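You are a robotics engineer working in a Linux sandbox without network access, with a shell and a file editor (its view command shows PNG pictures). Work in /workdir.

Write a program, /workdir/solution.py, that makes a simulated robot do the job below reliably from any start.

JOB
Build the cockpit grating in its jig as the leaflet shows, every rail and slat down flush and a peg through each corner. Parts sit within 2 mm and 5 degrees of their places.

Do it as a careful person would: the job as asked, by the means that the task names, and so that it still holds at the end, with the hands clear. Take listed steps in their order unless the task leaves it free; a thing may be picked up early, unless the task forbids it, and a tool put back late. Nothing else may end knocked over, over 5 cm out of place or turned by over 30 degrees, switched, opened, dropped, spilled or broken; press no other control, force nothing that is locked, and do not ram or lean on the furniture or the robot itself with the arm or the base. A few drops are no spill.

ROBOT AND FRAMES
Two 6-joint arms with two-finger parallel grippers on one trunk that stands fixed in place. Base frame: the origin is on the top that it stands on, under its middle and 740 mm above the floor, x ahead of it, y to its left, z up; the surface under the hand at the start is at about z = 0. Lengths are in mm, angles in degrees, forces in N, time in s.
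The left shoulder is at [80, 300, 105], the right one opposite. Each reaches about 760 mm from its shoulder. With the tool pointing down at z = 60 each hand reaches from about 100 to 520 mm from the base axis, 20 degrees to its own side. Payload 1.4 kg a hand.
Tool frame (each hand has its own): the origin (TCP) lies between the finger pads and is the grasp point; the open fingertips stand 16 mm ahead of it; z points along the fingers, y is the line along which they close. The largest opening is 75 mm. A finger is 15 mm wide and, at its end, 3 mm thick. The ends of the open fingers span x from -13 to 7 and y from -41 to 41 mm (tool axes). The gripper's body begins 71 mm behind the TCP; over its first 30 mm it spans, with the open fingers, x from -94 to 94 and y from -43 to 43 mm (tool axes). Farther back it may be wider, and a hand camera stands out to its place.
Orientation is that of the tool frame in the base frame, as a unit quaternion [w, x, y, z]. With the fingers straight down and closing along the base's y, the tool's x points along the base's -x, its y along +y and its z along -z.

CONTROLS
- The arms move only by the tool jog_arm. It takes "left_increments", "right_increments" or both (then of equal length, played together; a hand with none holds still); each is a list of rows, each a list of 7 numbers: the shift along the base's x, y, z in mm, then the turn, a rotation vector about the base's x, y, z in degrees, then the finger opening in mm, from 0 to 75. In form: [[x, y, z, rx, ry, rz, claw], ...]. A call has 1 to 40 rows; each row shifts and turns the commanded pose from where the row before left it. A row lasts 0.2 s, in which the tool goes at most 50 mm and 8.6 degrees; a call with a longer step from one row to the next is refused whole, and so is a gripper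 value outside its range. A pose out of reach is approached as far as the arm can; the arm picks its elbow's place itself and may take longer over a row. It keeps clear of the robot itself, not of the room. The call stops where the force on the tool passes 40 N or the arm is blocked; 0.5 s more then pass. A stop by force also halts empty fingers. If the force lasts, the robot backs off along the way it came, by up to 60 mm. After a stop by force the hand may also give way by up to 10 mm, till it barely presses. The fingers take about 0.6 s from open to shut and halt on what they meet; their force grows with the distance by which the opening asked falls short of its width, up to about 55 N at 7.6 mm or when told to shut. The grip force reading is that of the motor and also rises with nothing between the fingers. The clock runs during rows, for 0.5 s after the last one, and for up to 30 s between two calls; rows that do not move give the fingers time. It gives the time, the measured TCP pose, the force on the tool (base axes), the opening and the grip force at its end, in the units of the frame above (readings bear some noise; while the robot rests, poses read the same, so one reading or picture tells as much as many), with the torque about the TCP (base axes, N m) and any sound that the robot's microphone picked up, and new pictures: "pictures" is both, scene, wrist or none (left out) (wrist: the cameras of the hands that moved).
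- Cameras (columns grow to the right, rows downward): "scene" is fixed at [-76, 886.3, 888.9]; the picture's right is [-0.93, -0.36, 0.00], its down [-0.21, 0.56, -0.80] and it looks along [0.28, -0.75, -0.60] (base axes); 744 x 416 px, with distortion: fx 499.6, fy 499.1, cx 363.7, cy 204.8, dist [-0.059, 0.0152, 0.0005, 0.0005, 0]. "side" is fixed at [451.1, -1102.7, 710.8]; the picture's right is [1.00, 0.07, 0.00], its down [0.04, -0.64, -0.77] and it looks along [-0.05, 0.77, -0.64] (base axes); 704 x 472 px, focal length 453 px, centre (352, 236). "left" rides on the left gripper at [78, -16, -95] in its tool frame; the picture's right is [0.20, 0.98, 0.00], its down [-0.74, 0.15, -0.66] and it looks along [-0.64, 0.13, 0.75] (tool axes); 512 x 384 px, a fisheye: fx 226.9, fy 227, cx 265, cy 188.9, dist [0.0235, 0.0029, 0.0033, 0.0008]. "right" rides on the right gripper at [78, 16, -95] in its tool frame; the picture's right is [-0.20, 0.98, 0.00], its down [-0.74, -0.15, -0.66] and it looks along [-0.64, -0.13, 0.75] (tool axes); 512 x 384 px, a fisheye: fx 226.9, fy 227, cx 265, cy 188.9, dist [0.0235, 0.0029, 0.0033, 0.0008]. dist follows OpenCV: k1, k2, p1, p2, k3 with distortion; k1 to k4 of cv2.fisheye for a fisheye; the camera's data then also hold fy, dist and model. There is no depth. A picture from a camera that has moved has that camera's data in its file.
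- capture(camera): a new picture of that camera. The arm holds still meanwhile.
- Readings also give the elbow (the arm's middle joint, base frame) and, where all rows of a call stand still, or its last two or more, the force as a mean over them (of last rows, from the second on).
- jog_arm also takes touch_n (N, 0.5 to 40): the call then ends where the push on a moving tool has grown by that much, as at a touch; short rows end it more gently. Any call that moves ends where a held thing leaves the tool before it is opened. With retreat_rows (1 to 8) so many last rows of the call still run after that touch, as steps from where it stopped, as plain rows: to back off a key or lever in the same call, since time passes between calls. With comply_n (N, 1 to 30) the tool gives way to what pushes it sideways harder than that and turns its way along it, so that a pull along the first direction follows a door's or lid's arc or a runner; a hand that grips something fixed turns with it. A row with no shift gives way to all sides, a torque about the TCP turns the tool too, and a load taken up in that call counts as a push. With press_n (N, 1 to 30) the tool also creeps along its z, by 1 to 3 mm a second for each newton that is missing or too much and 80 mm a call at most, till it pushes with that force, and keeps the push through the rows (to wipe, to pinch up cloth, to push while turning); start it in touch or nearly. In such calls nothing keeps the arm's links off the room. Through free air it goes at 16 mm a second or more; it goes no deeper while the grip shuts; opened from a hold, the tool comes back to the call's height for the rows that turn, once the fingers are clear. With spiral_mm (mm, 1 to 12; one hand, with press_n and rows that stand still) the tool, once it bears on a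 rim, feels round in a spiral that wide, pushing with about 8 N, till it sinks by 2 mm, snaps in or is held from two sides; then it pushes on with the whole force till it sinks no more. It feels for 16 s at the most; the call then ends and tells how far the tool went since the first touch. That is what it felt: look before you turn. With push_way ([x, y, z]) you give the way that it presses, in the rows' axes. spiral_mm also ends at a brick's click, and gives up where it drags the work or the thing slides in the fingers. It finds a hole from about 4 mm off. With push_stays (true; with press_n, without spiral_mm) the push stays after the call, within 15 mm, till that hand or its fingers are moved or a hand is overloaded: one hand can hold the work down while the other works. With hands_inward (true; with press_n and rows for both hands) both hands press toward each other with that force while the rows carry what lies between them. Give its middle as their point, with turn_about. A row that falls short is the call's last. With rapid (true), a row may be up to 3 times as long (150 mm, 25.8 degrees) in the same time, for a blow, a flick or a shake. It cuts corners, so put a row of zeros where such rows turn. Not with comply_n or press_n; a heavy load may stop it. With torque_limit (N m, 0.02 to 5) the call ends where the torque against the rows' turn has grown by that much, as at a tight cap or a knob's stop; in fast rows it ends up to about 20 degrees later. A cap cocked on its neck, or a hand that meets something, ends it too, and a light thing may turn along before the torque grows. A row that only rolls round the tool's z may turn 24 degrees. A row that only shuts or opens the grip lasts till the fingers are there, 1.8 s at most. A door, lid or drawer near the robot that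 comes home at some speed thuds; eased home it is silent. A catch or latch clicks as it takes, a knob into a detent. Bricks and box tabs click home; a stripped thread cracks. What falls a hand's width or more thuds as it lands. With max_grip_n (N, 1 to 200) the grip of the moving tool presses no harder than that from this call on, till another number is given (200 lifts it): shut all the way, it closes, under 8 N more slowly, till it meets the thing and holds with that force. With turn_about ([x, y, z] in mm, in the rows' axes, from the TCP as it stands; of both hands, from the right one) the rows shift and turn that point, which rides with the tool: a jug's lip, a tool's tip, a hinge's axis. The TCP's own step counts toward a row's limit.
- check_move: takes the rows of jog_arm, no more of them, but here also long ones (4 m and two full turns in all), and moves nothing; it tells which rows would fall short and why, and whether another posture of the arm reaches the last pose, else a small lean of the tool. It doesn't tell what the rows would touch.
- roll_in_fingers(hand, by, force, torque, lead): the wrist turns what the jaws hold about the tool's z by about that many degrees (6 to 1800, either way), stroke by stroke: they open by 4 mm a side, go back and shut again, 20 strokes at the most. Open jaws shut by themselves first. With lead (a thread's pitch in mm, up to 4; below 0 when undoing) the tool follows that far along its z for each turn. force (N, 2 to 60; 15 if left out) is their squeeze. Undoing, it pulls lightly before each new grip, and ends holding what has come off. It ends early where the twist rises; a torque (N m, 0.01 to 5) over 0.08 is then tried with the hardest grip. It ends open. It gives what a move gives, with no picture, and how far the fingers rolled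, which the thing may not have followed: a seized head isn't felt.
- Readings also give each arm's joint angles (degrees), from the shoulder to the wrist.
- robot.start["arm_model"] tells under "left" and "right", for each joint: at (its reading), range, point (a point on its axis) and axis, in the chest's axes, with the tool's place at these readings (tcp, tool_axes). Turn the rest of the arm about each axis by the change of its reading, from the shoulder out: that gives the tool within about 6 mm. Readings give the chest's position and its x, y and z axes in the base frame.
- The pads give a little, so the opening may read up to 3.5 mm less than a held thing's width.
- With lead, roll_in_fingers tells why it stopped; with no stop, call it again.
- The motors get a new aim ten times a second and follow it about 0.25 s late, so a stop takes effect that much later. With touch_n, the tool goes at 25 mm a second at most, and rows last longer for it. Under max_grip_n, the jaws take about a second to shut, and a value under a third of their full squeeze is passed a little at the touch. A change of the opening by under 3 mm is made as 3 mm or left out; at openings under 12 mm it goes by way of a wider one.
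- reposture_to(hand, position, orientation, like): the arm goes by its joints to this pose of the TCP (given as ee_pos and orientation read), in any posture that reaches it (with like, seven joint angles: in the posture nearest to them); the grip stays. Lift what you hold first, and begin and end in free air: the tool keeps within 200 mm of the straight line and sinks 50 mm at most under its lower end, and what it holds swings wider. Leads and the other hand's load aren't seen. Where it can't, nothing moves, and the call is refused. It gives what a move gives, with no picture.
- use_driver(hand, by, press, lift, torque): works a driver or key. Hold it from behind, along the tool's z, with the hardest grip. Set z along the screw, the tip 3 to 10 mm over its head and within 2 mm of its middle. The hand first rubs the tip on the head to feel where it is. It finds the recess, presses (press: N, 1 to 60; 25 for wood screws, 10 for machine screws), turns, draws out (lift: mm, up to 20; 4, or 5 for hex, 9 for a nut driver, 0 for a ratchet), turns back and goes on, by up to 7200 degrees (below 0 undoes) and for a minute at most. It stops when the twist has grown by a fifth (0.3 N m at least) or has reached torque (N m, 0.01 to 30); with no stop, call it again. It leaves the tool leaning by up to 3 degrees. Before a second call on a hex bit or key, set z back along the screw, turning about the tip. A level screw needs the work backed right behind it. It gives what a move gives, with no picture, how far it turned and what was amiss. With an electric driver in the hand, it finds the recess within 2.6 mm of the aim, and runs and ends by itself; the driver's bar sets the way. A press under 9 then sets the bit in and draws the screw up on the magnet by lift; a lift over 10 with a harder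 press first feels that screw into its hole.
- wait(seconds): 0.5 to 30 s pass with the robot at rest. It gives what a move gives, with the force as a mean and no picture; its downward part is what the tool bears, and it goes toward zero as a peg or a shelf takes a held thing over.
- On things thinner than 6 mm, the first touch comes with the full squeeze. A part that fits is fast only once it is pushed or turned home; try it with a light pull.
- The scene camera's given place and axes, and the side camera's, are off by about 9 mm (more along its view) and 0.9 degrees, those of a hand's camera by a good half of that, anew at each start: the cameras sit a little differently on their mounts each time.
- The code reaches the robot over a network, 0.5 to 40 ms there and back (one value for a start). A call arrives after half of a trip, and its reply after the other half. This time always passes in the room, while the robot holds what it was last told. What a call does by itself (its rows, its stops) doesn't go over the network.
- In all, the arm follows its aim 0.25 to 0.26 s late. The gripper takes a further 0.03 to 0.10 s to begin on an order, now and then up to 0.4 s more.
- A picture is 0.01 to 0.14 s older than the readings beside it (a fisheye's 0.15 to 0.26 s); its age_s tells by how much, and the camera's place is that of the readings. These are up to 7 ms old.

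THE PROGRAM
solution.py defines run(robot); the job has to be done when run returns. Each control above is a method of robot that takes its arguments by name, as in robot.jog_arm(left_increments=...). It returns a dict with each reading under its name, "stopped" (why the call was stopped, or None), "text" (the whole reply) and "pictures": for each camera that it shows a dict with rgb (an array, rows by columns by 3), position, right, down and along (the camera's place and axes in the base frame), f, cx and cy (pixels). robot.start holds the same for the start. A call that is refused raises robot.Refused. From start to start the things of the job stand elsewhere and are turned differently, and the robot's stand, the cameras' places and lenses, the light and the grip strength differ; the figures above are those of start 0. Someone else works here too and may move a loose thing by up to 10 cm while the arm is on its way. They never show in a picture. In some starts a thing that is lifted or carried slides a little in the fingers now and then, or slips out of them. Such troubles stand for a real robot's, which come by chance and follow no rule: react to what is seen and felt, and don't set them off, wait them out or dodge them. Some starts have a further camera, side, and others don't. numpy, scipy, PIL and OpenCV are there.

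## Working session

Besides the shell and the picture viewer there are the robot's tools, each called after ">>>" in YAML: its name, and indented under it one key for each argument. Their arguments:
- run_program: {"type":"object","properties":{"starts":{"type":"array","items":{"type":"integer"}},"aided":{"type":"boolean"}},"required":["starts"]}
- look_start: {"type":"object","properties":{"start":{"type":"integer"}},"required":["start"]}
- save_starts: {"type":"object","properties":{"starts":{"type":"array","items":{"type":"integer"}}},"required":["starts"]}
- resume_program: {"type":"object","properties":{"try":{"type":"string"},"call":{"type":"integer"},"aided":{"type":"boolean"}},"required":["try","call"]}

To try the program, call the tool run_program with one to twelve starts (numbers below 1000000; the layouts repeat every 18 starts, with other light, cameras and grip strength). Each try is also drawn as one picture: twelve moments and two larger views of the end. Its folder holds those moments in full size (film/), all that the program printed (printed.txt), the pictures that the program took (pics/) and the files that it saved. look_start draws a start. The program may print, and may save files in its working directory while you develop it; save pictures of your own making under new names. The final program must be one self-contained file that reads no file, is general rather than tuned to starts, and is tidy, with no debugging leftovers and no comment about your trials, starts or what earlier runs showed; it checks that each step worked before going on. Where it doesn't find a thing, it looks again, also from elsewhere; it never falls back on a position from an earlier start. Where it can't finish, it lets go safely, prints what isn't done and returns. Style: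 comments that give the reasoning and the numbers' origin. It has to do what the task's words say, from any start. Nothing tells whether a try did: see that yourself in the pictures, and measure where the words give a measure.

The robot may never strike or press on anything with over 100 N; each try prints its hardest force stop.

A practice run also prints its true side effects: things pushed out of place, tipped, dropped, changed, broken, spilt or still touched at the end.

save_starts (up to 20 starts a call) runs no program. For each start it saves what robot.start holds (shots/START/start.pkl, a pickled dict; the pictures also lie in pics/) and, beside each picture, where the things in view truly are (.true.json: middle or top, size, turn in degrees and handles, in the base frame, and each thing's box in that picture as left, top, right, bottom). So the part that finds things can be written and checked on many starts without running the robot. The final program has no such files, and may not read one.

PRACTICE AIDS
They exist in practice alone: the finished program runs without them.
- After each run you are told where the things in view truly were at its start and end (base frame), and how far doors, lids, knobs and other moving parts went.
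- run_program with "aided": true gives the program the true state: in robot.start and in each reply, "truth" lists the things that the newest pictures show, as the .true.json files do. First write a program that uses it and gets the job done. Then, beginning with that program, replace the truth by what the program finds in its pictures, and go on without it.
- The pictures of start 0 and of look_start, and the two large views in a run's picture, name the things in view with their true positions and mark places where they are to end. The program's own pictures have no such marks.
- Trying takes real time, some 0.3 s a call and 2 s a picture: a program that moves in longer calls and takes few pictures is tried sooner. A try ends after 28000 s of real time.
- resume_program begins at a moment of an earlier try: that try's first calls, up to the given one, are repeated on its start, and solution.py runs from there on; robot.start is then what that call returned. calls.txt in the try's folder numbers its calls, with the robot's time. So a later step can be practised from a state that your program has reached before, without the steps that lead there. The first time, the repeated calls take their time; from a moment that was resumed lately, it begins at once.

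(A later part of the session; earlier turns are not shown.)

```bash
cd /workdir && cat src/60_plan.py src/65_fitting.py
```

```text
# ---------------------------------------------------------------- choosing grips and ways

def seat(x, y, yaw=0):
    return pose(rot_z(yaw * DEG), (x, y, BOARD_TOP))


# The parts' places in the jig's frame, in the leaflet's order; the rails' pockets face inward.
SEATS = {LONG_RAIL: [seat(0, 90, 180), seat(0, -90)],
         SHORT_RAIL: [seat(-132, 0, -90), seat(132, 0, 90)],
         PEG: [seat(x, y) for x in (-132, 132) for y in (-90, 90)],
         BEARER: [seat(0, k * PITCH) for k in (-1, 0, 1)],
         SLAT: [seat(k * PITCH, 0, 90) for k in range(-2, 3)]}
# What it costs to pick a part up and set it down once more, in the units of `Room.rate`.
TRIP = 2.2
# The middle of the pads' ends lies this high on a peg's axis, so that they hold the 14 mm that stay above the rails.
PEG_GRIP = 28.5
# A part to fetch; the hand, and the part's turn, grip and width; the places where it may go, the cost of going on
# from each, the numbers of the seats that lead the list; points to keep away from; and its lean when let go.
Trip = collections.namedtuple("Trip", "thing hand turn grip width places values seats shun lean", defaults=[(), np.eye(4)])
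Destination = collections.namedtuple("Destination", "place gap seat")
Push = collections.namedtuple("Push", "thing hand tools end")


def about_middle(kind, R):
    middle = Thing(kind, None).middle
    return pose(R, middle - R @ middle)


class Grips:
    """The ways to hold a kind of part, and the part's symmetries.

    A grip is a tool pose in the part's frame, a width, a cost, and a further cost for seating the part with it.
    """
    OUTLINE = finger_outline(np.linspace(FINGER[0, 0], -10, 60))

    def __init__(self, kind):
        self.kind = kind
        if kind == PEG:
            turns = [rot_x(flip) @ rot_z(yaw * DEG) for flip in (0, np.pi) for yaw in range(0, 360, 15)]
            rows = self.peg_grips()
        else:
            handed = kind in (LONG_RAIL, SHORT_RAIL)
            turns = [np.eye(3)] if handed else [np.eye(3), rot_z(np.pi)]
            rows = [row for k in range(4) for end in range(1 + handed)
                    for row in self.bar_grips(about_middle(kind, rot_x(k * np.pi / 2) @ rot_z(end * np.pi)))]
        self.poses, self.widths, self.costs, pitches = map(np.array, zip(*rows))
        # From a hand that leans far, the camera sees the seat end-on.
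        self.seating = 2 * ramp(np.abs(pitches), 30, 38) + 4 * ramp(np.abs(pitches), 44, 51)
        self.turns = np.array([about_middle(kind, R) for R in turns])

    def askew(self, angle):
        """The symmetries, leant either way along the line on which the fingers close; the squeeze rights the part."""
        pivot, yaws = ([0, 0, PEG_GRIP], (-5, 0, 5)) if self.kind == PEG else ([0, 0, BAR_HEIGHT / 2], (0,))
        return np.concatenate([self.turns @ pose(rot_z(yaw * DEG)) @ motion(np.r_[lean, np.zeros(5)], np.array(pivot))
                               for yaw in yaws for lean in {-angle, angle}])

    def peg_grips(self):
        for pitch in (-30, -20, -10, 0, 10, 20, 30, 40, 46, 51, 54, 57):
            R = rot_y(-pitch * DEG) @ DOWN
            yield pose(R, [0, 0, PEG_GRIP] - R @ [0, 0, 9]), 2 * PEG_RADIUS, (abs(pitch - 10) / 45) ** 2, pitch
        for pitch in (-44, 58):
            # The hand can pitch by just a right angle, so a lying peg is taken at one end of that range
            # and stood up at the other. The fingertips reach 4.3 mm past its axis.
            R = rot_y(-pitch * DEG) @ DOWN
            x, _, z = (self.OUTLINE @ R.T).T * [[np.sign(pitch)], [1], [1]]
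            held = z[x > x.max() - 6]
            yield pose(R, (np.sign(pitch) * (4.3 - x.max()), 0, 24 - held.mean())), 2 * PEG_RADIUS, 4.0, pitch

    def bar_grips(self, face):
        """Grips on the full wood between two notches, from above the face that this turn brings up."""
        shape = SHAPES[self.kind]
        _, width, height = np.abs(face[:3, :3] @ (shape.hi - shape.lo))
        top = (BAR_HEIGHT + height) / 2
        options = list(itertools.product((-20, -10, 0, 10, 20, 30, 38, 44), np.array([-1.5, -0.5, 0.5, 1.5]) * PITCH))
        if face[2, 2] > 0.5:
            # A far bar may be within reach only at the very end of its top.
            options += itertools.product((38, 44, 49), [11 - shape.his[shape.his[:, 2] == BAR_HEIGHT, 0].max()])
        for (pitch, along), (depth, weakness) in itertools.product(options, ((17, 0), (12, 0.3), (9, 0.8), (6.5, 2.5))):
            R = rot_y(-pitch * DEG) @ DOWN
            x, _, z = (self.OUTLINE @ R.T).T
            sunk = x[z < z.min() + depth]
            T = pose(R, (along - (sunk.min() + sunk.max()) / 2, 0, top - depth - z.min()))
            leverage = 0.9 * (abs(along) > PITCH) + 0.9 * (abs(along) > 1.5 * PITCH)
            yield face @ T, width, weakness + leverage + (abs(pitch - 5) / 45) ** 2, pitch


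GRIPS = {kind: Grips(kind) for kind in SEATS}


class Planner:
    """Finds the cheapest way for a part to a seat, by way of free spots on the bench if need be.

    One arm seldom reaches both a part and the jig with the same grip: bearers lie on the other arm's
    side, rails may face the wrong way and far parts can only be taken by their near end.
    """

    def __init__(self, scene):
        self.scene, self.rng = scene, np.random.default_rng(0)
        # Where a hand's fingertips were when something went wrong, and how the hand was turned.
        self.failures = []

    def rate(self, room, hand, tools, widths):
        costs, gaps = room.rate(hand, tools, widths)
        for failed, T in self.failures:
            costs += 1.5 * (failed == hand) * (np.abs((tools - T)[:, :3] * [80, 80, 80, 1]).max((1, 2)) < 25)
        return costs, gaps

    def table(self, room, grips, places, turns):
        """The cost at each place of each hand's grips, with the part taken in each of these turns."""
        parts = []
        for some in np.array_split(places, 1 + len(places) * len(turns) * len(grips.poses) // 12000):
            tools = some[:, None, None] @ turns[:, None] @ grips.poses
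            widths = np.broadcast_to(grips.widths, tools.shape[:3]).ravel()
            parts.append([self.rate(room, hand, tools.reshape(-1, 4, 4), widths)[0].reshape(tools.shape[:3]) for hand in HANDS])
        return np.concatenate(parts, 1).swapaxes(0, 1) + grips.costs / 2

    def fitting(self, room, hand, kind, places, grips):
        """For parts with these seats and grips, the cost of working them in with each of their MIRRORS."""
        offsets = np.array([[step[0] for step in fitting_steps(kind, *mirror)[:7]] for mirror in MIRRORS[kind]])
        tools = places[:, None, None] @ offsets @ grips[..., None, None, :, :]
        calibration = self.scene.calibrations[hand]
        q = calibration.joints(tools)
        head = np.nan_to_num(room.headroom(hand, q, tools, SHAPES[kind].hi[1])).min(-1)
        spare = calibration.spare(q).min(-1)
        return np.where((head > -2) & (spare > -DEG), 2 * ramp(spare, 10 * DEG, 0) + 3 * ramp(head, 10, 0), np.inf)

    def open_seats(self, kind):
        taken = [thing.seat for thing in self.scene.of_kind(kind)]
        return [k for k in range(len(SEATS[kind])) if k not in taken]

    def seat_places(self, kind):
        """A peg is let go a little above its seat."""
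        return self.scene.jig.T @ np.array(SEATS[kind])[self.open_seats(kind)] @ shift(z=4 * (kind == PEG))

    def spots(self, room, kind, count):
        """Free places on the bench, and what it costs to crowd other things there."""
        low, high = self.scene.bench.min(0), self.scene.bench.max(0)
        xy = self.rng.uniform(low + 40, high - 40, (12 * count, 2))
        reach = np.min([np.linalg.norm(xy - base[:2], axis=1) for base in ARM_BASE.values()], axis=0)
        xy = xy[(reach > 170) & (reach < 560)]
        places = pose(rot_z(self.rng.uniform(0, 2 * np.pi, len(xy))), np.c_[xy, np.zeros(len(xy))])
        costs = self.crowding(room, kind, places)
        best = np.argsort(costs, kind="stable")[:min(count, np.isfinite(costs).sum())]
        return places[best], costs[best]

    @staticmethod
    def crowding(room, kind, places):
        half = SHAPES[kind].hi
        free = [room.clear(apply(places, np.array(list(itertools.product(
            np.linspace(-1, 1, 15) * (half[0] + spare), np.linspace(-1, 1, 4) * (half[1] + spare), [1.0]))))) > 0 for spare in (4, 20)]
        return np.where(free[0], 0.8 * ~free[1], np.inf)

    def onward(self, room, kind, count, seating):
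        """Seats and this many spots; the cost of going on from each; and of each hand's grips to the best of them."""
        grips, places = GRIPS[kind], self.seat_places(kind)
        values = np.zeros(len(places))
        table = self.table(room, grips, places, grips.turns) + grips.costs / 2 + grips.seating
        for k, hand in enumerate(HANDS):
            at, turn, grip = np.nonzero(np.isfinite(table[:, k]))
            costs = self.fitting(room, hand, kind, places[at] @ grips.turns[turn], grips.poses[grip])
            table[at, k, turn, grip] += costs.min(1)
        table = table.min(2)
        if count:
            spots, crowding = self.spots(room, kind, count)
            at_spots = self.table(room, grips, spots, grips.turns).min(2)
            places, table = np.r_[places, spots], np.r_[table, at_spots]
            values = np.r_[values, np.full(len(spots), np.inf)]
            for _ in range(3):
                values[-len(spots):] = TRIP + crowding + (at_spots + (table + values[:, None, None]).min(0)).min((1, 2))
            values[:-len(spots)] = 0 if seating else np.inf
        return places, values, (table + values[:, None, None]).min(0)

    def origins(self, thing, turns, *moved):
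        """The cost of each grip on a part where it lies, once these others are out of the way."""
        return self.table(Room(self.scene, thing, *moved), GRIPS[thing.kind], thing.T[None], turns)[0]

    def trip(self, things, askew=0.0, seating=True):
        """The best first trip for any of these parts of one kind, or None. Without `seating` it ends on a spot."""
        grips, room = GRIPS[things[0].kind], Room(self.scene, *filter(self.scene.on_jig, things))
        turns, seats = grips.askew(askew), self.open_seats(grips.kind)
        origins = np.array([self.origins(thing, turns) for thing in things])
        for count in (0, 250, 900)[not seating:] if np.isfinite(origins).any() else ():
            places, values, onward = self.onward(room, grips.kind, count, seating)
            total = origins + onward[:, None]
            if total.min() < (np.inf if count else TRIP + 2):
                k, hand, turn, grip = np.unravel_index(total.argmin(), total.shape)
                values[:len(seats)] += grips.seating[grip]
                return Trip(things[k], HANDS[hand], turns[turn], grips.poses[grip], grips.widths[grip], places, values, seats)
        return None

    def righting(self, things, askew=0.0):
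        """A trip that lets a toppled bar go with the hand rolled by 65 degrees, so that it tips onto its next face."""
        options = []
        for thing in things:
            if thing.kind != PEG and thing.T[2, 2] < 0.7:
                grips, room = GRIPS[thing.kind], Room(self.scene)
                turns, (spots, crowding) = grips.askew(askew), self.spots(room, thing.kind, 200)
                origins = self.origins(thing, turns)
                for sign in (-1, 1):
                    lean = pose(rot_x(sign * (115 if thing.T[2, 2] < -0.7 else 25) * DEG))
                    # The lower finger can't open downward, and the bar's edge is to touch down before it does.
                    places = shift(z=4.5 - apply(lean, thing.box)[:, 2].min()) @ spots @ lean
                    total = origins + (self.table(room, grips, places, grips.turns[:1]) + crowding[:, None, None, None]).min(0)
                    hand, turn, grip = np.unravel_index(total.argmin(), total.shape)
                    options.append((total.min(), Trip(thing, HANDS[hand], turns[turn], grips.poses[grip], grips.widths[grip],
                                                      spots, np.zeros(len(spots)), [], lean=lean)))
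        cost, trip = min(options, key=lambda option: option[0], default=(np.inf, None))
        return trip if np.isfinite(cost) else None

    def clearing(self, things):
        """A trip that takes away another part which is all that keeps one of these from being gripped."""
        for thing, other in itertools.product(things, self.scene.of_kind(*SEATS)):
            if other not in things and other.seat is None and np.linalg.norm(other.centre - thing.centre) < other.radius + 160:
                if np.isfinite(self.origins(thing, GRIPS[thing.kind].turns, other)).any():
                    trip = self.trip([other], seating=False)
                    if trip:
                        return trip._replace(shun=(thing.centre,))
        return None

    def destination(self, arm, trip, lift):
        """Where to take the load as it is really held: its pose there, the fingers' gap, and the seat's number or None.

        Fingers that reach too deep may stop it up to `lift` short of the ground.
        """
        room, kind = Room(self.scene), arm.load.thing.kind
        places = trip.places[:, None] @ GRIPS[kind].turns @ trip.lean
        places[..., 2, 3] += trip.places[:, None, 2, 3] - apply(places, arm.load.thing.box)[..., 2].min(-1)
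        tools = shift(z=lift) @ places @ inverse(arm.hold)
        costs, gaps = (column.reshape(places.shape[:2])
                       for column in self.rate(room, arm.hand, tools.reshape(-1, 4, 4), arm.load.width))
        spots, extra = trip.places[len(trip.seats):], trip.values.copy()
        extra[len(trip.seats):] += self.crowding(room, kind, spots) + sum(
            5 * (np.linalg.norm(spots[:, :3, 3] - place, axis=1) < 250) for place in trip.shun)
        at, turn = np.nonzero(np.isfinite(costs[:len(trip.seats)]))
        costs[at, turn] += self.fitting(room, arm.hand, kind, places[at, turn], inverse(arm.hold)).min(1)
        costs += extra[:, None] + np.nan_to_num(0.15 * np.abs(arm.joints(tools) - arm.q).sum(-1))
        k, turn = np.unravel_index(costs.argmin(), costs.shape)
        best = Destination(places[k, turn], gaps[k, turn], dict(enumerate(trip.seats)).get(k))
        return best if np.isfinite(costs.min()) else None

    def hook_poses(self, room, hand, tips):
        """Tool poses that put the shut fingertips at these points in turn, as upright as reach allows; or None."""
        x, y, _ = (tips - ARM_BASE[hand]).T
        leant = rot_z(np.arctan2(y, x))[:, None] @ rot_y(-np.arange(20, 64) * DEG)
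        calibration, best, most = self.scene.calibrations[hand], None, 3
        for spin in (0, 15, -15, 30, -30, 60, -60, 90, -90):
            R = leant @ rot_z(spin * DEG) @ DOWN
            tools = pose(R, tips[:, None] - R @ TIP)
            reached = calibration.spare(calibration.joints(tools)) > 3 * DEG
            if reached.any(1).all():
                tools = tools[np.arange(len(tips)), reached.argmax(1)]
                head = room.headroom(hand, calibration.joints(tools), tools, 0.0).min()
                if head > most and room.clear(apply(tools, on_both_fingers(FINGER_END, 3.0)), fine=True).min() > 1:
                    best, most = tools, head
        return best

    def push(self, things):
        """The best way to swing one of these bars within reach: the bar, the hand, the fingers' poses in its frame, its end pose.

        A bar pushed at d from its middle turns about the point at d - sqrt(d^2 + l^2), with l half its length.
        """
        def reach(T):
            return min(np.linalg.norm(T[:3, 3] - base) for base in ARM_BASE.values())

        options = []
        for thing in things:
            room, grips = Room(self.scene, thing), GRIPS[thing.kind]
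            flat = pose(rot_z(heading(thing.T)), thing.centre * [1, 1, 0])
            hi = apply(inverse(flat), thing.corners).max(0)
            shares = np.array([-0.9, -0.7, -0.4, 0.4, 0.7, 0.9])
            for d, side, angle in itertools.product(shares * hi[0], (-1, 1), (20, 35, 50, 65)):
                pivot = apply(flat, np.array([d - np.sign(d) * np.hypot(d, hi[0]), 0, 0]))
                moves = np.array([motion(np.r_[0, 0, -side * np.sign(d) * a * DEG, 0, 0, 0], pivot) for a in np.linspace(0, angle, 7)])
                if room.clear(apply(moves @ thing.T, thing.shape.skin()) + [0, 0, 2], fine=True).min() > 0:
                    end = moves[-1] @ thing.T
                    grip, nearer = self.table(room, grips, end[None], grips.turns).min(), reach(thing.T) - reach(end)
                    # A leant finger has to come down well behind the bar to hook it.
                    for behind, doubt in ((16, 0), (9, 3)) if grip < 8 or nearer > 4 else ():
                        tips = apply(moves @ flat, np.array([d, side * (hi[1] + behind), hi[2] - 0.44 * behind]))
                        options.append((min(grip, 8) - nearer / 100 + angle / 60 + doubt, thing, room, tips, end))
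        for _, thing, room, tips, end in sorted(options, key=lambda option: option[0]):
            for hand in HANDS:
                tools = self.hook_poses(room, hand, tips)
                if tools is not None:
                    return Push(thing, hand, inverse(thing.T) @ tools, end)
        return None

    def viewpoints(self, place, count):
        """Hands and joint angles whose cameras look down on a place from different sides."""
        room, n, found = Room(self.scene), 3000, []
        lean = self.rng.uniform(0, 50 * DEG, n)
        R = rot_z(self.rng.uniform(0, 2 * np.pi, n)) @ rot_y(lean) @ rot_z(self.rng.uniform(0, 2 * np.pi, n)) @ DOWN
        distance = self.rng.uniform(200, 360, n)
        # The fingers cover the picture's lower half, so the place is put 18 degrees above its middle.
        cameras = pose(R @ rot_x(-18 * DEG), place - R[:, :, 2] * distance[:, None])
        for hand, calibration in self.scene.calibrations.items():
            tools = cameras @ inverse(calibration.mount())
            q = calibration.joints(tools)
            at = np.flatnonzero((calibration.spare(q) > 4 * DEG) & (base_gap(hand, room.hand_points(hand, tools, 0.0)) > 10))
            free = np.minimum(room.headroom(hand, q[at], tools[at], 0.0), room.clear(apply(tools[at], FINGER_END), floor=PEG_LENGTH))
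            found += [(hand, q[k], cameras[k, :3, 3], lean[k] + distance[k] / 500) for k in at[free > 30]]
        chosen = []
        while found and len(chosen) < count:
            chosen.append(min(found, key=lambda new: new[3] + sum(
                ramp(np.linalg.norm(new[2] - old[2]), 160, 0) + (new[0] != old[0]) for old in chosen)))
        return [entry[:2] for entry in chosen]
# ---------------------------------------------------------------- how a part is worked into its seat
# The joints have under half a millimetre of play and no lead-in, and the arm is good to one or
# two. So a part comes down tilted and a little to one side, till its low edge hangs in the opening;
# is pushed across till that edge meets the wall; and is levelled against the wall.
# A step is the part's x, y, z, roll and pitch from its seat, the force on it, and the rows it takes.

ASIDE, PRESS, SHOVE = 4.0, 4.0, 6.0


def into_corner(ends, sides, roll, pitch):
    """For a bar whose ends meet their walls at the height `ends`, and then its sides at `sides`."""
    return [(ASIDE, ASIDE, ends, roll, -pitch, 0, 0, -PRESS, 3),
            (0, ASIDE, ends - 2, roll, -pitch, -SHOVE, 0, -PRESS, 4),
            (0, ASIDE, sides + 1, roll, 0, -0.6 * SHOVE, 0, -PRESS, 4),
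            (0, 0, sides, roll, 0, 0, -SHOVE, -PRESS, 4),
            (0, 0, sides - 3, 0, 0, 0, -SHOVE, -PRESS, 4),
            (0, 0, 0, 0, 0, 0, -0.4 * SHOVE, -6, 3)]


def wiggle(height, sideways, down):
    """Press, with a sideways force that goes round, to free what hangs on an edge."""
    return [(0, 0, height, 0, 0, sideways * np.cos(a), sideways * np.sin(a), -down, 2) for a in np.arange(5) * np.pi / 2]


STOP_HEIGHT, HALF = STOP_TOP - BOARD_TOP, BAR_HEIGHT / 2
FITTING = {
    LONG_RAIL: into_corner(STOP_HEIGHT, STOP_HEIGHT, 7, 1),
    SHORT_RAIL: into_corner(HALF, STOP_HEIGHT, 0, 1.5),
    # A bearer's body finds its way between the short rails while it hangs free; then its tongues seek the pockets.
    BEARER: [(ASIDE, 6.5, BAR_HEIGHT - 1, 0, -3, 0, 0, 0, 2),
             (0, 6.5, BAR_HEIGHT - 1, 0, -3, -4, 0, 0, 4),
             (0, 6.5, HALF + 4, 0, 0, -3, 0, -1, 5),
             (0, 6, HALF + 1, 11, 0, 0, 0, -6, 5),
             (0, 0, HALF, 11, 0, 0, -8, -6, 6),
             (0, 0, HALF - 3, 0, 0, 0, -8, -6, 5),
             (0, 0, 0, 0, 0, 0, -0.4 * SHOVE, -6, 3)],
    # A slat finds the bearers' notches first, and then slides along in them till its own notches drop over the bearers.
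    SLAT: [(ASIDE, ASIDE, BAR_HEIGHT, 8, 0, 0, 0, -PRESS, 3),
           (ASIDE, 0, BAR_HEIGHT - 1, 8, 0, 0, -SHOVE, -PRESS, 4),
           (ASIDE, 0, BAR_HEIGHT - 4, 0, 0, 0, -SHOVE, -PRESS, 4),
           (ASIDE, 0, HALF + 4.5, 0, -5.5, 0, -0.3 * SHOVE, -2.5, 4),
           (0, 0, HALF + 4, 0, -5.5, -SHOVE, 0, -2.5, 6),
           (0, 0, HALF - 3, 0, 0, -0.6 * SHOVE, 0, -PRESS, 5),
           (0, 0, 0, 0, 0, 0, 0, -6, 3)],
    PEG: [(3.5, 0, BAR_HEIGHT - 0.5, 0, -13, 0, 0, -PRESS, 3),
          (0, 0, BAR_HEIGHT - 1, 0, -13, -4, 0, -PRESS, 4),
          (0, 0, BAR_HEIGHT - 4, 0, 0, -3, 0, -0.7 * PRESS, 5)]}
# The signs by which a fitting may be mirrored. A short rail has a wall only on its inner side till it is nearly down.
MIRRORS = {kind: list(itertools.product((1, -1), (-1,) if kind == SHORT_RAIL else (1, -1))) for kind in FITTING}


def peck(angle):
    """Take a peg from the upper rail's hole into the lower one's.

    It sticks on the lap between them if it comes down with any force sideways. So it is lifted off the
    lap, nudges the upper rail to where it can spring back from, and goes down free.
    """
    x, y = 5 * np.cos(angle), 5 * np.sin(angle)
    return [(0, 0, HALF + 4.5, 0, 0, 0, 0, 0, 3), (0, 0, HALF + 4.5, 0, 0, x, y, 0, 3), (0, 0, HALF + 4.5, 0, 0, 0, 0, 0, 3),
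            (0, 0, HALF, 0, 0, 0, 0, -2, 3), (0, 0, 0, 0, 0, 0, 0, -PRESS, 3), (0, 0, 0, 0, 0, 0, 0, -PRESS, 1)]


def as_steps(rows, along=1, across=1):
    """Offsets from the seat, forces and rows, mirrored by these two signs."""
    rows = np.array(rows) * [along, across, 1, across, along, along, across, 1, 1]
    return [(pose(rot_y(row[4] * DEG) @ rot_x(row[3] * DEG), row[:3]), row[5:8], int(row[8])) for row in rows]


def fitting_steps(kind, along, across):
    """The first step is where the part touches down."""
    if kind == PEG:
        # A peg has no length or width, so its second sign stands for a quarter turn of the way in.
        turn = pose(rot_z((1 - across) * np.pi / 4))
        return [(turn @ offset @ inverse(turn), turn[:3, :3] @ force, rows)
                for offset, force, rows in as_steps(FITTING[PEG] + peck(0), along)]
    return as_steps(FITTING[kind] + wiggle(0, 4, 9) + [(0, 0, 0, 0, 0, 0, 0, -5, 2)], along, across)
```

```bash
cd /workdir && sed -n 1,260p src/70_job.py
```

```text
# ---------------------------------------------------------------- the job

HOVER = 55.0                       # over a grip or a seat: the highest thing, a seated peg, stands 46 mm high
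OUTWARD = {"left": 1, "right": -1}


def parked(hand):
    """Folded and turned away from the other arm's work."""
    return np.array([80 * OUTWARD[hand], -10, 10, -10, 0, 0]) * DEG


class Job:
    """Does one step at a time, always the one that the scene as last seen calls for."""

    def __init__(self, robot):
        self.robot, self.scene = robot, Scene()
        self.arms = {hand: Arm(robot, self.scene.calibrations[hand]) for hand in HANDS}
        self.planner = Planner(self.scene)
        # Places where something went missing or couldn't be made out.
        self.leads = []
        # The trip under way, and the tool pose at which its part was taken.
        self.trip, self.origin = None, None
        self.active, self.goal = None, None
        self.surveys, self.setbacks, self.setbacks_checked = 0, 0, 0
        # Whether the bench was surveyed since a part went missing, and the grating checked since it was last touched.
        self.searched, self.checked = False, True
        self.proud = []
        self.finger_pictures = {hand: [robot.start["pictures"][hand]["rgb"]] for hand in HANDS}

    # ------------------------------------------------------------ moving

    def rise(self, arm):
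        """Go straight up till fingers and load are above all that stands on the bench."""
        points = apply(arm.hold, arm.load.thing.box) if arm.load else TIP[None]
        height = HOVER + 5 - apply(arm.tool, points)[:, 2].min()
        if height > 8:
            start = arm.tool
            arm.follow([arm.joints(arm.raised(start, share * height)) for share in (0.2, 0.4, 0.7, 1)], 14)

    def travel(self, arm, goal, claw=None):
        if self.active not in (None, arm):
            self.park(self.active)
        self.active, self.goal = arm, arm.calibration.tool(goal)
        self.rise(arm)
        arm.drift = np.eye(4)
        opening = arm.opening if claw is None else max(claw, arm.opening)
        arm.follow(Room(self.scene).route(arm, goal, opening / 2, self.planner.rng), claw=claw)

    def hover(self, arm, tool, claw=None):
        """Go to a little above a tool pose."""
        try:
            self.travel(arm, arm.calibration.joints(arm.raised(tool, HOVER)), claw)
        finally:
            self.goal = tool

    def park(self, arm):
        self.travel(arm, parked(arm.hand))
        self.active = None

    # ------------------------------------------------------------ looking

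    def look(self, arm, slack=1.0, tries=1):
        """Learn from a picture. Parts that should be plain to see but aren't are given up, to be sought anew."""
        view = arm.view()
        if not (self.scene.observe(view, arm.load, tries, slack) or self.scene.observe(view, arm.load, 4, 3 * slack)):
            view.reset()
        arm.drift = view.T @ inverse(arm.calibration.camera(arm.q, arm.way))
        for thing in self.scene.of_kind(*SEATS):
            if thing.seat is None and view.lacks(thing):
                self.lose(thing)
        return view

    def lose(self, thing):
        if thing in self.scene.things:
            self.scene.remove(thing)
        self.leads.append(thing.centre)
        self.searched = False

    def look_round(self, place, count, tries=1):
        """Views of a place from one side after another."""
        for hand, q in self.planner.viewpoints(place, count):
            self.travel(self.arms[hand], q, claw=0)
            yield self.look(self.arms[hand], tries=tries)

    def look_before_acting(self, arm):
        self.look(arm)
        if self.leads:
            raise Mishap("something has been moved")

    def learn_fingers(self, arm):
        """Tie the camera to the fingers, once pictures against different backgrounds show both tips."""
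        pictures = self.finger_pictures[arm.hand]
        arm.grip(75)
        view = arm.view()
        pictures.append(view.rgb)
        tips = find_fingertips(pictures, view.lens, arm.calibration.mount(), arm.opening) if len(pictures) > 2 else None
        if tips is not None:
            self.scene.learn_mount(arm.hand, view.lens, tips, arm.opening)
            del self.finger_pictures[arm.hand]

    def sweep(self, arm):
        """Eight pictures straight down from 350 mm, round the arm's base; each survey takes them from other places."""
        views, out, offset = [], OUTWARD[arm.hand], (0, 15, -15)[self.surveys % 3]
        for side, turn in ((1, 85), (1, 40), (1, -5), (1, -50), (-1, -45), (-1, 0), (-1, 45), (-1, 90)):
            q = np.array([(turn + offset) * out, 10, -8, -6, 36 * side * out, -90 * side * out]) * DEG
            if self.scene.bench is None:
                arm.follow([q])
            else:
                self.travel(arm, q)
            if arm.hand in self.finger_pictures and len(views) >= 2:
                self.learn_fingers(arm)
            # Shut fingers hide far less.
            if arm.claw:
                arm.grip(0)
            views.append(arm.view())
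        return views

    def first_survey(self):
        """Before anything is known, the arms move only high above the bench."""
        scene, views = self.scene, []
        for arm in self.arms.values():
            arm.follow([np.r_[arm.q[0], np.array([10, -8, -6]) * DEG, arm.q[4:]], parked(arm.hand)])
        for arm in self.arms.values():
            views += self.sweep(arm)
            arm.follow([parked(arm.hand)])
        self.surveys += 1
        for view in views:
            view.reset()
        calibrate_on_jig(scene, views)
        if scene.jig:
            for view in sorted(views, key=lambda view: -view.sight_of(scene.jig)):
                scene.observe(view, tries=2)
            for view in views:
                view.reset()
            find_leaflet(scene, views)
            find_bench(scene, views)
            self.leads = find_parts(scene, views)
            # Each part, seen from several sides, improves the calibration far from the jig.
            for view in views:
                scene.observe(view)

    def survey(self):
        views = [view for arm in self.arms.values() for view in self.sweep(arm)]
        self.surveys, self.searched = self.surveys + 1, True
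        for view in views:
            self.scene.observe(view, tries=2)
        if self.scene.absent(LEAFLET):
            find_leaflet(self.scene, views)
        self.leads = find_parts(self.scene, views, fallen=self.setbacks > 0)

    def inspect(self, place):
        """Look for absent parts round a place."""
        views = []
        for view in self.look_round(place * [1, 1, 0], 3):
            views.append(view)
            if len(views) > 1:
                find_parts(self.scene, views, fallen=len(views) > 2)
                if not any(map(self.scene.absent, SEATS)):
                    return
        for kind in filter(self.scene.absent, BARS):
            find_fallen(self.scene, views, kind)

    # ------------------------------------------------------------ handling

    def fetch(self, trip):
        arm, thing = self.arms[trip.hand], trip.thing

        def goal():
            return thing.T @ trip.turn @ trip.grip

        def opening():
            costs, gaps = Room(self.scene, thing).rate(arm.hand, goal()[None], trip.width)
            if not np.isfinite(costs[0]):
                raise Mishap("there is less room for the hand than it seemed")
            return trip.width + 2 * gaps[0]

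        self.hover(arm, goal(), opening())
        # It may have been nudged since it was last seen.
        self.scene.loosen(thing, ON_THE_BENCH / 2)
        self.look_before_acting(arm)
        arm.glide(arm.raised(goal(), 26), 15, within=3)
        self.look_before_acting(arm)
        claw = opening()
        if claw != arm.claw:
            arm.grip(claw)
        # The fingers' gap is what the hand may be off by as it passes the part's top.
        arm.glide(arm.raised(goal(), 20), 8, within=(claw - trip.width) / 5)
        arm.glide(goal(), 7, within=2, corrections=2)
        if arm.miss(goal()) > 5:
            raise Mishap("the fingers were held up")
        arm.grip(0)
        # The pads give by up to 3.5 mm.
        if not -4 < arm.opening - trip.width < 3:
            arm.grip(claw)
            self.lose(thing)
            raise Mishap("the grip missed")
        # The squeeze has centred the part and squared it with the pads.
        planned = inverse(trip.grip)
        twist = twist_between(planned, inverse(arm.tool) @ thing.T @ trip.turn, TIP) * [0, 1, 0, 1, 0, 1]
        self.scene.remove(thing)
        self.trip, self.origin = trip, arm.tool
        arm.load = Load(thing, arm.calibration.mount(), motion(twist, TIP) @ planned, trip.width)
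        self.rise(arm)
        self.look(arm)

    def deliver(self, arm):
        """Take the load to its seat or a step nearer; failing that to any free spot, crooked as it may be held."""
        planner, trip = self.planner, self.trip._replace(shun=(*self.leads, *self.trip.shun))
        choice = planner.destination(arm, trip, 2 if trip.seats else 8)
        if not choice:
            places, values, _ = planner.onward(Room(self.scene), arm.load.thing.kind, 900, False)
            seats = len(planner.open_seats(arm.load.thing.kind))
            trip = trip._replace(places=places[seats:], values=np.minimum(values[seats:], 50), seats=[])
            choice = (planner.destination(arm, trip, 8)
                      or planner.destination(arm, trip._replace(lean=trip.lean @ trip.grip @ arm.hold), 15))
        if not choice:
            self.put_back(arm)
        elif choice.seat is None:
            self.set_down(arm, choice.place, choice.gap)
        else:
            self.put_in(arm, *choice)

    def put_back(self, arm):
        self.planner.failures.append((arm.hand, self.origin))
        self.set_down(arm, self.origin @ arm.hold, 4)

    def bring(self, arm, place):
        self.hover(arm, place @ inverse(arm.hold))
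        self.look(arm)

    def let_go(self, arm, gap, T, doubt):
        """Open the fingers on a part that then rests about at T, and look at it from above."""
        thing, width = arm.load.thing, arm.load.width
        arm.load, thing.T = None, T
        self.scene.add(thing, doubt)
        arm.relax()
        if abs(arm.tool[2, 1]) < 0.5:
            arm.grip(width + 2 * gap)
        else:
            # One finger lies under the part. Drawn back level and barely open, the upper one tips it on.
            arm.grip(width + 2.5)
            arm.glide(shift(*-35 * unit(arm.tool[:2, 2])) @ arm.tool, 5)
        self.rise(arm)
        return self.look(arm)

    def set_down(self, arm, place, gap):
        known, thing = len(self.leads), arm.load.thing
        self.bring(arm, place)
        if len(self.leads) > known:
            raise Mishap("something has been moved")
        tool = place @ inverse(arm.hold)
        arm.glide(arm.raised(tool, 8), 14, within=3)
        arm.work([(shift(z=-1) @ tool, apply(tool, TIP), (0, 0, force), 3) for force in (0, -1.5)])
        self.let_go(arm, gap, shift(*((arm.tool @ arm.hold)[:2, 3] - place[:2, 3])) @ place, ON_THE_BENCH)
        # What was let go at a slant has fallen some way or other.
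        if abs(place[2, 2]) < 0.999 and thing in self.scene.things:
            self.lose(thing)

    # ------------------------------------------------------------ seating
```

```bash
cd /workdir && sed -n 261,482p src/70_job.py; cat dev/t50.py dev/mock.py
```

```text
    def misfit(self, thing, number):
        """By how much a part's corners, or the ends of a peg's axis, are off their places in a seat."""
        points = thing.box * [0, 0, 1] if thing.kind == PEG else thing.box
        seats = SEATS[thing.kind][number] @ GRIPS[thing.kind].turns
        offsets = apply(inverse(self.scene.jig.T) @ thing.T, points) - apply(seats, points)
        return offsets[np.abs(offsets).sum((1, 2)).argmin()]

    def mirrors(self, arm, place):
        """The signs with which there is room for the fitting, those first that suit the grip and the arm's reach."""
        kind, grip = arm.load.thing.kind, inverse(arm.hold)
        costs = self.planner.fitting(Room(self.scene), arm.hand, kind, place[None], grip)[0]
        # With the low end on the grip's side, the press has less leverage to pivot the part in the fingers.
        costs += [across < 0 if kind == PEG else along * apply(grip, TIP)[0] > 0 for along, across in MIRRORS[kind]]
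        return [MIRRORS[kind][k] for k in np.argsort(costs, kind="stable") if np.isfinite(costs[k])]

    @staticmethod
    def run_steps(arm, place, steps):
        arm.work([(place @ offset @ inverse(arm.hold), (place @ offset)[:3, 3], place[:3, :3] @ force, rows)
                  for offset, force, rows in steps])

    def work_in(self, arm, place, mirror):
        steps, thing = fitting_steps(arm.load.thing.kind, *mirror), arm.load.thing
        # The tilted part's low corner hangs below its middle.
        touch = steps[0][0]
        dip = -(thing.box @ touch[:3, :3].T)[:, 2].min()
        arm.glide(arm.raised(place @ touch @ inverse(arm.hold), dip + 10), 12, within=2.5)
        self.look(arm)
        if mirror not in self.mirrors(arm, place):
            return
        arm.glide(arm.raised(place @ touch @ inverse(arm.hold), dip + 3), 6, within=1.3)
        self.run_steps(arm, place, [(touch, np.zeros(3), 3), *steps])
        for angle in np.arange(1, 6) * 0.8 * np.pi if thing.kind == PEG else ():
            if 5 < (inverse(place) @ arm.tool @ arm.hold)[2, 3] < HALF + 5:
                self.run_steps(arm, place, as_steps(peck(angle)))

    def put_in(self, arm, place, gap, number):
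        thing, seat = arm.load.thing, inverse(self.scene.jig.T) @ place
        seat[2, 3] += BOARD_TOP - apply(seat, thing.box)[:, 2].min()
        self.bring(arm, self.scene.jig.T @ seat)
        self.checked = False
        for mirror in (self.mirrors(arm, self.scene.jig.T @ seat) * 3)[:3]:
            self.work_in(arm, self.scene.jig.T @ seat, mirror)
            # Under strain the joints' play puts the hand some millimetres off its readings.
            self.look(arm, slack=6)
            # A bar with one end on an edge has its middle at least 3.2 mm up. The fingertips
            # may meet the rail before a peg is quite down.
            x, y, z = self.misfit(thing, number).mean(0)
            if np.hypot(x, y) < 9 and z < (6.5 if thing.kind == PEG else 2.6):
                view = self.let_go(arm, gap, self.scene.jig.T @ seat, spread(0.7, [1, 1, 2]))
                if not self.accept(thing, number, [view]):
                    self.review({thing: number})
                return
            arm.relax()
            arm.drift = np.eye(4)
            self.rise(arm)
        # It is to be set down and gripped afresh.
        self.trip.values[:len(self.trip.seats)] = np.inf
        self.setbacks += 0.5
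        raise Mishap("the part doesn't go in")

    def accept(self, thing, number, views):
        """Count a part as seated if it is seen flush; the jig's play is then all that it can be off by."""
        offsets = self.misfit(thing, number)
        shares, counts = np.array([view.agreement(thing) for view in views]).reshape(-1, 2).T
        seen = thing in self.scene.things and shares @ counts / (counts.sum() + 3) > 0.4
        if not (seen and np.abs(offsets[:, :2]).max() < 3 and offsets[:, 2].max() < 1.8):
            return False
        seats = self.scene.jig.T @ SEATS[thing.kind][number] @ GRIPS[thing.kind].turns
        thing.T, thing.seat = seats[np.abs((seats - thing.T) * [50, 50, 50, 1]).sum((1, 2)).argmin()], number
        self.scene.tie(thing, self.scene.jig, spread([0.05, 0.05, 0.15], [0.3, 0.3, 0.1]))
        return True

    def review(self, seats):
        """Measure these parts in their seats afresh and press home what stands proud. Returns those that still do."""
        for pressing in (False, True, True):
            for thing, number in seats.items():
                if pressing:
                    self.press(thing, number)
                if thing in self.scene.things:
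                    self.scene.loosen(thing, spread([0.7, 0.7, 0.2], [0.4, 0.4, 2.5]))
            middle = np.mean([thing.centre for thing in seats], axis=0)
            views = list(self.look_round(middle, 2 + (len(seats) > 4), tries=3))
            seats = {thing: number for thing, number in seats.items()
                     if not self.accept(thing, number, views) and thing in self.scene.things}
            if not seats:
                break
        return list(seats)

    def press(self, thing, number):
        """Press on a peg, or on the full wood near a bar's higher end, with the shut fingers."""
        offsets = self.misfit(thing, number)
        if np.abs(offsets[:, :2]).max() > 5 or offsets[:, 2].max() < 1:
            return
        tops = np.array([[0, 0, 0], [0, 0, PEG_LENGTH]] if thing.kind == PEG
                        else [[x * 1.5 * PITCH, 10 - thing.shape.hi[1], BAR_HEIGHT] for x in (-1, 1)])
        top = max(apply(thing.T, tops), key=lambda point: point[2])
        for hand in sorted(HANDS, key=lambda hand: np.linalg.norm(top - ARM_BASE[hand])):
            tools = self.planner.hook_poses(Room(self.scene), hand, top[None] + [0, 0, 5])
            if tools is not None:
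                arm = self.arms[hand]
                self.hover(arm, tools[0], claw=0)
                self.look(arm)
                arm.glide(tools[0], 10, within=1.5)
                arm.work([(shift(z=-5) @ tools[0], top, (0, 0, force), 4) for force in (0, -12, -12, 0)])
                return

    def check_grating(self):
        """Work on one part can lift another. What stays up is taken out again, unless later parts lie on it."""
        seated = [thing for thing in self.scene.things if thing.seat is not None]
        self.proud = self.review({thing: thing.seat for thing in seated}) if seated else []
        self.checked = True
        for thing in self.proud:
            if thing.kind == max((other.kind for other in seated), key=list(SEATS).index):
                thing.seat = None

    # ------------------------------------------------------------ the whole

    def swing(self, push):
        """Hook a bar with the shut fingers and draw one end of it round, so that it can be gripped."""
        arm, thing = self.arms[push.hand], push.thing
        self.hover(arm, thing.T @ push.tools[0], claw=0)
        self.look_before_acting(arm)
        arm.glide(arm.raised(thing.T @ push.tools[0], 22), 12, within=3)
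        self.look_before_acting(arm)
        tools = thing.T @ push.tools
        arm.glide(arm.raised(tools[0], 5), 7, within=2.5)
        thing.T = push.end
        self.lose(thing)
        # Pressing harder than 2 N rolls the bar over.
        arm.work([(T, apply(T, TIP), (0, 0, -1.0), 4) for T in tools])
        arm.glide(arm.raised(blend(tools[-1], tools[-2], 0.5), 12), 8)

    def unseated(self, *kinds):
        return [thing for thing in self.scene.of_kind(*kinds) if thing.seat is None]

    def plans(self, kind):
        """Ways to bring one part of this kind nearer to its seat, the plainest first; None for those that fail."""
        planner, things = self.planner, self.unseated(kind)
        # What lies loose on the jig or across other parts is in the way of all else.
        for thing in filter(self.scene.in_the_way, self.unseated(*SEATS)):
            yield planner.trip([thing], seating=thing.kind == kind) or planner.righting([thing])
        if things:
            yield planner.trip(things) or planner.righting(things)
            yield planner.trip(things, 12 * DEG, seating=False) or planner.righting(things, 12 * DEG)
            yield planner.push(things) if kind != PEG else None
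            yield planner.clearing(things)
            yield planner.trip(things, 22 * DEG, seating=False)

    def advance(self, kind):
        plan = next(filter(None, self.plans(kind)), None)
        if isinstance(plan, Trip):
            self.fetch(plan)
        elif plan:
            self.swing(plan)
        else:
            # No way is left: the parts may be other than they seemed.
            self.setbacks += 1
            for thing in self.unseated(kind):
                self.lose(thing)
            self.searched = False

    def step(self):
        """Do what is next. False when all is done or nothing more can be."""
        absent = any(map(self.scene.absent, SEATS))
        kind = next(filter(self.planner.open_seats, SEATS), None)
        if not self.scene.jig:
            self.first_survey()
            return self.surveys < 3 or self.scene.jig
        if self.active and self.active.load:
            self.deliver(self.active)
        elif self.leads:
            place = self.leads.pop()
            if absent:
                self.inspect(place)
        elif self.setbacks > 6:
            return False
        elif absent and not self.searched:
            self.survey()
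        elif not self.checked and (not kind or self.setbacks > self.setbacks_checked):
            self.setbacks_checked = self.setbacks
            self.check_grating()
        elif kind:
            self.advance(kind)
        else:
            return False
        return True

    def recover(self):
        """After a mishap: note a dropped part, back off from a stop, and keep the next plan from repeating the move."""
        arm = self.active
        if arm and arm.load and arm.opening < arm.load.width - 5:
            arm.load.thing.T = arm.tool @ arm.hold
            self.lose(arm.load.thing)
            arm.load = None
        elif arm and not self.leads:
            self.planner.failures.append((arm.hand, self.goal))
        if arm:
            with contextlib.suppress(Mishap):
                arm.back_off()

    def attempt(self, action, *arguments):
        try:
            return action(*arguments)
        except (Mishap, self.robot.Refused):
            self.recover()
            return True

    def run(self):
        # The job takes about 50 steps when nothing goes wrong.
        for _ in range(200):
            if not self.attempt(self.step):
                break
        for _ in range(4):
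            if self.active:
                self.attempt(self.put_back if self.active.load else self.park, self.active)
        left = [f"{len(self.planner.open_seats(kind))} x {kind} to fit" for kind in SEATS if self.planner.open_seats(kind)]
        left += [f"a {thing.kind} isn't seen to be flush" for thing in self.proud if thing.seat is not None]
        print("Not done: " + ", ".join(left) if left else "The grating is built.")


def run(robot):
    Job(robot).run()
"""find_fallen on mock pictures"""
import sys,os;sys.path.insert(0,'/workdir/dev')
import mock;from mock import *
rng=np.random.default_rng(1)
for n in map(int,sys.argv[1:]):
    m=Mock(n);s=Scene();s.bench=m.bench
    for h in HANDS: s.calibrations[h].values=m.cal[h].values.copy()
    s.P*=1e-4
    t=[t for t in m.things if t.kind in BARS][rng.integers(12)]
    for k in m.things:
        if k is not t: s.add(Thing(k.kind,k.T),spread(.1,.3))
    place=pose(rot_z(rng.uniform(0,6.3)),(rng.uniform(250,450),rng.uniform(-550,0),0));rests=resting_poses(t.kind)
    t.T=lowered(Room(s),place[None],t.shape.hi[0])[0]@rests[rng.integers(len(rests))]
    views=[]
    for h,q in Planner(s).viewpoints(t.centre*[1,1,0]+[20,20,0],3):
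        m.q[h]=q;m.open[h]=0.;views.append(View(m.render(h),s.calibrations[h],q,np.zeros(6),0.))
    t0=time.time();find_parts(s,views);a=s.absent(t.kind)
    if a: find_fallen(s,views,t.kind)
    f=s.things[-1];print(n,t.kind,t.centre.round(),'tilt %.0f'%(np.arcsin(t.T[2,0])/DEG),'flat' if not a else 'fallen','FAIL' if s.absent(t.kind) else ((f.centre-t.centre).round(1),(rot_vector((inverse(t.T)@f.T)[:3,:3])/DEG).round(1)),round(time.time()-t0))
"""Offline stand-in for the robot: kinematics with friction, crude grasping, ray-cast pictures. Only for catching logic errors."""
import sys,os,pickle,numpy as np,cv2,json,time
sys.path.insert(0,'/workdir/dev')
import layouts
G={}
exec(compile(open('/workdir/solution.py').read(),'solution.py','exec'),G)
globals().update({k:v for k,v in G.items() if not k.startswith('__')})
from scipy.spatial.transform import Rotation as Rot
class Mock:
    class Refused(Exception): pass
    def __init__(s,n,seed=0,aided=False):
        s.rng=rng=np.random.default_rng(seed+n);s.st=pickle.load(open(f'/workdir/shots/{n%18}/start.pkl','rb'));s.aided=aided
        th,s.bench=pickle.load(open(f'/workdir/dev/world_{n%18}.pkl','rb'));s.things=[Thing(k,T) for k,T in th]
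        if n==7: s.things.append(Thing(PEG,shift(740,-413)))
        for t in s.things:
            if t.kind==LEAFLET: t.T=pose(rot_z(heading(t.T)),t.T[:3,3]*[1,1,0])@LEAFLET_LEAN
        s.cal={h:Calibration(h) for h in HANDS}
        for c in s.cal.values(): c.values=Calibration.USUAL+rng.normal(size=27)*Calibration.SPREAD*.6
        s.q={h:read_joints(s.st,h) for h in HANDS};s.cmd={h:forward(h,s.q[h]) for h in HANDS};s.way={h:np.zeros(6) for h in HANDS}
        s.open={h:75. for h in HANDS};s.held={h:None for h in HANDS};s.t=0;s.calls=0;s.pics=0;s.warn=set();s.pin=None
        s.start=s.reply();s.start['pictures']=dict(s.st['pictures'])
        for h in HANDS: s.start['pictures'][h]=s.render(h)
    def tool(s,h): return s.cal[h].tool(s.q[h],s.way[h])
    def reply(s,text=''):
        o={'stopped':None,'text':text,'time_s':round(s.t,1),'pictures':{}}
        for h in HANDS:
            q=s.q[h];T=forward(h,q);x,y,z,w=Rot.from_matrix(T[:3,:3]).as_quat()
            a=q/DEG*READ_SIGN[h]+[0,0,90,90,90,0]
            o.update({h+'_ee_pos':list(T[:3,3].round(1)),h+'_orientation':list(np.round([w,x,y,z],3)),h+'_joint angles':list(np.insert(a,2,0).round(1)),
                      h+'_grip_width':round(s.open[h],1),h+'_contact_force':[0,0,0],h+'_mean force':[0,0,0],h+'_moment':[0,0,0],h+'_finger_force':50. if s.held[h] else 0.})
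        if s.aided: o['truth']=[{'name':t.kind,'centre':list(t.centre.round()),'yaw':round(heading(t.T)/DEG),'tilt':0,'foot_top_z':[t.T[2,3],0]} for t in s.things if t.kind in (*BARS,PEG)]
        return o
    def render(s,name):
        p=dict(s.st['pictures'][name]);lens=Lens(p);H,W=p['rgb'].shape[:2]
        T=s.cal[name].camera(s.q[name],s.way[name]) if name in HANDS else pose(np.array([p['right'],p['down'],p['along']]).T,p['position'])
        v,u=np.indices((H,W));rays=lens.rays(np.stack([u,v],-1).reshape(-1,2)+s.rng.uniform(-.3,.3,(H*W,2)))@T[:3,:3].T
        d,c,o=cast(s.things,T[:3,3],rays);im=PALETTE[c];at=T[:3,3]+rays*d[:,None]
        im[(o<0)&((at[:,:2]<s.bench.min(0)-8)|(at[:,:2]>s.bench.max(0)+8)).any(1)]=70;im=im.reshape(H,W,3).astype(np.float32)
        if name in HANDS: im[cv2.erode(gripper_mask(lens,s.cal[name].mount(),s.open[name],(H,W)).astype(np.uint8),np.ones((3,3)))>0]=30
        p['rgb']=(cv2.GaussianBlur(im,(0,0),.9)+s.rng.normal(size=im.shape)*1.5).clip(0,255).astype(np.uint8);s.pics+=1
        return p
    def capture(s,camera):
        s.calls+=1;return {'pictures':{camera:s.render(camera)},'text':'','stopped':None,**({'truth':s.reply()['truth']} if s.aided else {})}
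    def wait(s,seconds): s.calls+=1;s.t+=seconds;return s.reply()
    def low(s,h,q):
        T=s.cal[h].tool(q,s.way[h]);pts=apply(T,[[0,s.open[h]/2+1,16],[0,-s.open[h]/2-1,16]]);d=pts[:,2].min()
        jig=[t for t in s.things if t.kind==JIG][0]
        if s.held[h]:
            t,g=s.held[h];c=apply(T@g,t.middle);b=apply(T@g,t.shape.skin())[:,2].min()
            d=min(d,b-(BOARD_TOP if jig.distance(np.array([[*c[:2],5]]))[0]<0 else 0))
        elif s.open[h]<10:
            p=pts.mean(0)
            for t in s.things:
                if t.kind!=LEAFLET and t.distance(p[None])[0]<0: d=min(d,p[2]-t.T[2,3]-t.shape.hi[2])
        return d
    def jog_arm(s,left_increments=None,right_increments=None,pictures=None,**kw):
        s.calls+=1;text=''
        for h,rows in (('left',left_increments),('right',right_increments)):
            if rows is None: continue
            json.dumps(rows);assert 1<=len(rows)<=40
            for r in rows:
                if np.linalg.norm(r[:3])>50 or np.linalg.norm(r[3:6])>8.6 or not 0<=r[6]<=75: raise s.Refused(str(r))
            for r in rows:
                s.t+=.2;C=s.cmd[h]=pose(rot_about(np.array(r[3:6])*DEG)@s.cmd[h][:3,:3],s.cmd[h][:3,3]+r[:3])
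                aim=solve_joints(h,C)
                if np.isnan(aim).any() or (aim<JOINT_MIN-.03).any() or (aim>JOINT_MAX+.03).any():
                    text='hand out of reach';print('MOCK out of reach',None if aim is None else aim/DEG);s.cmd[h]=forward(h,s.q[h]);break
                f=np.array([.18,.65,.42,.3,.28,.25])*DEG*s.rng.uniform(.8,1.2,6);q=np.clip(s.q[h],aim-f,aim+f)
                if s.pin is not None: q=s.pin
                d=s.low(h,q)
                if d<0:
                    q2=solve_joints(h,shift(0,0,-d)@forward(h,q));q=q if np.isnan(q2).any() else q2
                s.way[h]=np.clip(s.way[h]+(q-s.q[h])/(.12*DEG),-1,1);s.q[h]=q;T=s.tool(h)
                if s.held[h]:
                    t,g=s.held[h];t.T=T@g
                    if r[6]>s.open[h]+1: s.held[h]=None;s.drop(t)
                if not s.held[h]:
                    for t in s.things:
                        if t.kind in (*BARS,PEG) and r[6]<s.open[h]:
                            w=t.shape.hi[1]*2;ys=np.linspace(-s.open[h]/2,s.open[h]/2,20)
                            if r[6]<w<s.open[h] and (t.distance(apply(T,np.c_[0*ys,ys,0*ys+12]))<2).any():
                                g=inverse(T)@t.T;c=apply(g,t.middle)
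                                if t.kind!=PEG:
                                    y=g[:3,1]*np.sign(g[1,1]);at=c-g[:3,0]*(c@g[:3,0]);g=motion(np.r_[np.cross(y,[0,1,0]),0,0,0],at)@g
                                g[1,3]-=apply(g,t.middle)[1];s.held[h]=(t,g);s.open[h]=w-1.;break
                    else: s.open[h]=r[6]
                for t in s.things:
                    if not(s.held[h] and s.held[h][0] is t):
                        pts=apply(T,[[x,y*(s.open[h]/2+th),z] for z,x0,x1,th in FINGER[1:] for x in (x0,x1) for y in (1,-1)]+[[78,0,-95]])
                        if t.distance(pts).min()<-1.5 and (s.calls,t.kind) not in s.warn: s.warn.add((s.calls,t.kind));print('MOCK hit',s.calls,h,t.kind,t.centre.round())
        s.t+=.5;o=s.reply(text)
        if pictures: o['pictures']={h:s.render(h) for h,r in (('left',left_increments),('right',right_increments)) if r}
        return o
    def drop(s,t):
        jig=[k for k in s.things if k.kind==JIG][0];c=t.centre
        z=BOARD_TOP if jig.distance(np.array([[*c[:2],5]]))[0]<0 else 0
        t.T=pose(rot_z(heading(t.T)),(*c[:2],z))
        if z and 'SEATS' in G:
            S=min([jig.T@T@pose(rot_z(a)) for T in G['SEATS'][t.kind] for a in (0,np.pi)],key=lambda S:np.abs(S-t.T)[:,3].sum()+np.abs(S-t.T).sum())
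            if np.linalg.norm(S[:3,3]-t.T[:3,3])<4: t.T=S
if __name__=='__main__':
    os.makedirs('/workdir/dev/mockrun',exist_ok=True);os.chdir('/workdir/dev/mockrun');os.system('rm -f *')
    m=Mock(int(sys.argv[1]),aided='aided' in sys.argv);t=time.time();G['MOCK']=m
    W=Arm.work
    def work(a,steps):
        # no walls here: land on the last pose
        T,p=steps[-1][:2]
        if not a.load:
            t=min([t for t in m.things if t.kind in BARS],key=lambda t:t.distance(apply(steps[0][0],TIP)[None])[0]);t.T=m.job._end
        m.pin=a.joints(T);W(a,steps);m.pin=None;a.aim=a.q.copy();m.cmd[a.hand]=forward(a.hand,a.q)
    Arm.work=work
    G['wrap'](Job,'swing',lambda j,p:setattr(j,'_end',p.end))
    G['run'](m);print('mock done: calls',m.calls,'pics',m.pics,'sim s',round(m.t),'real',round(time.time()-t))
```

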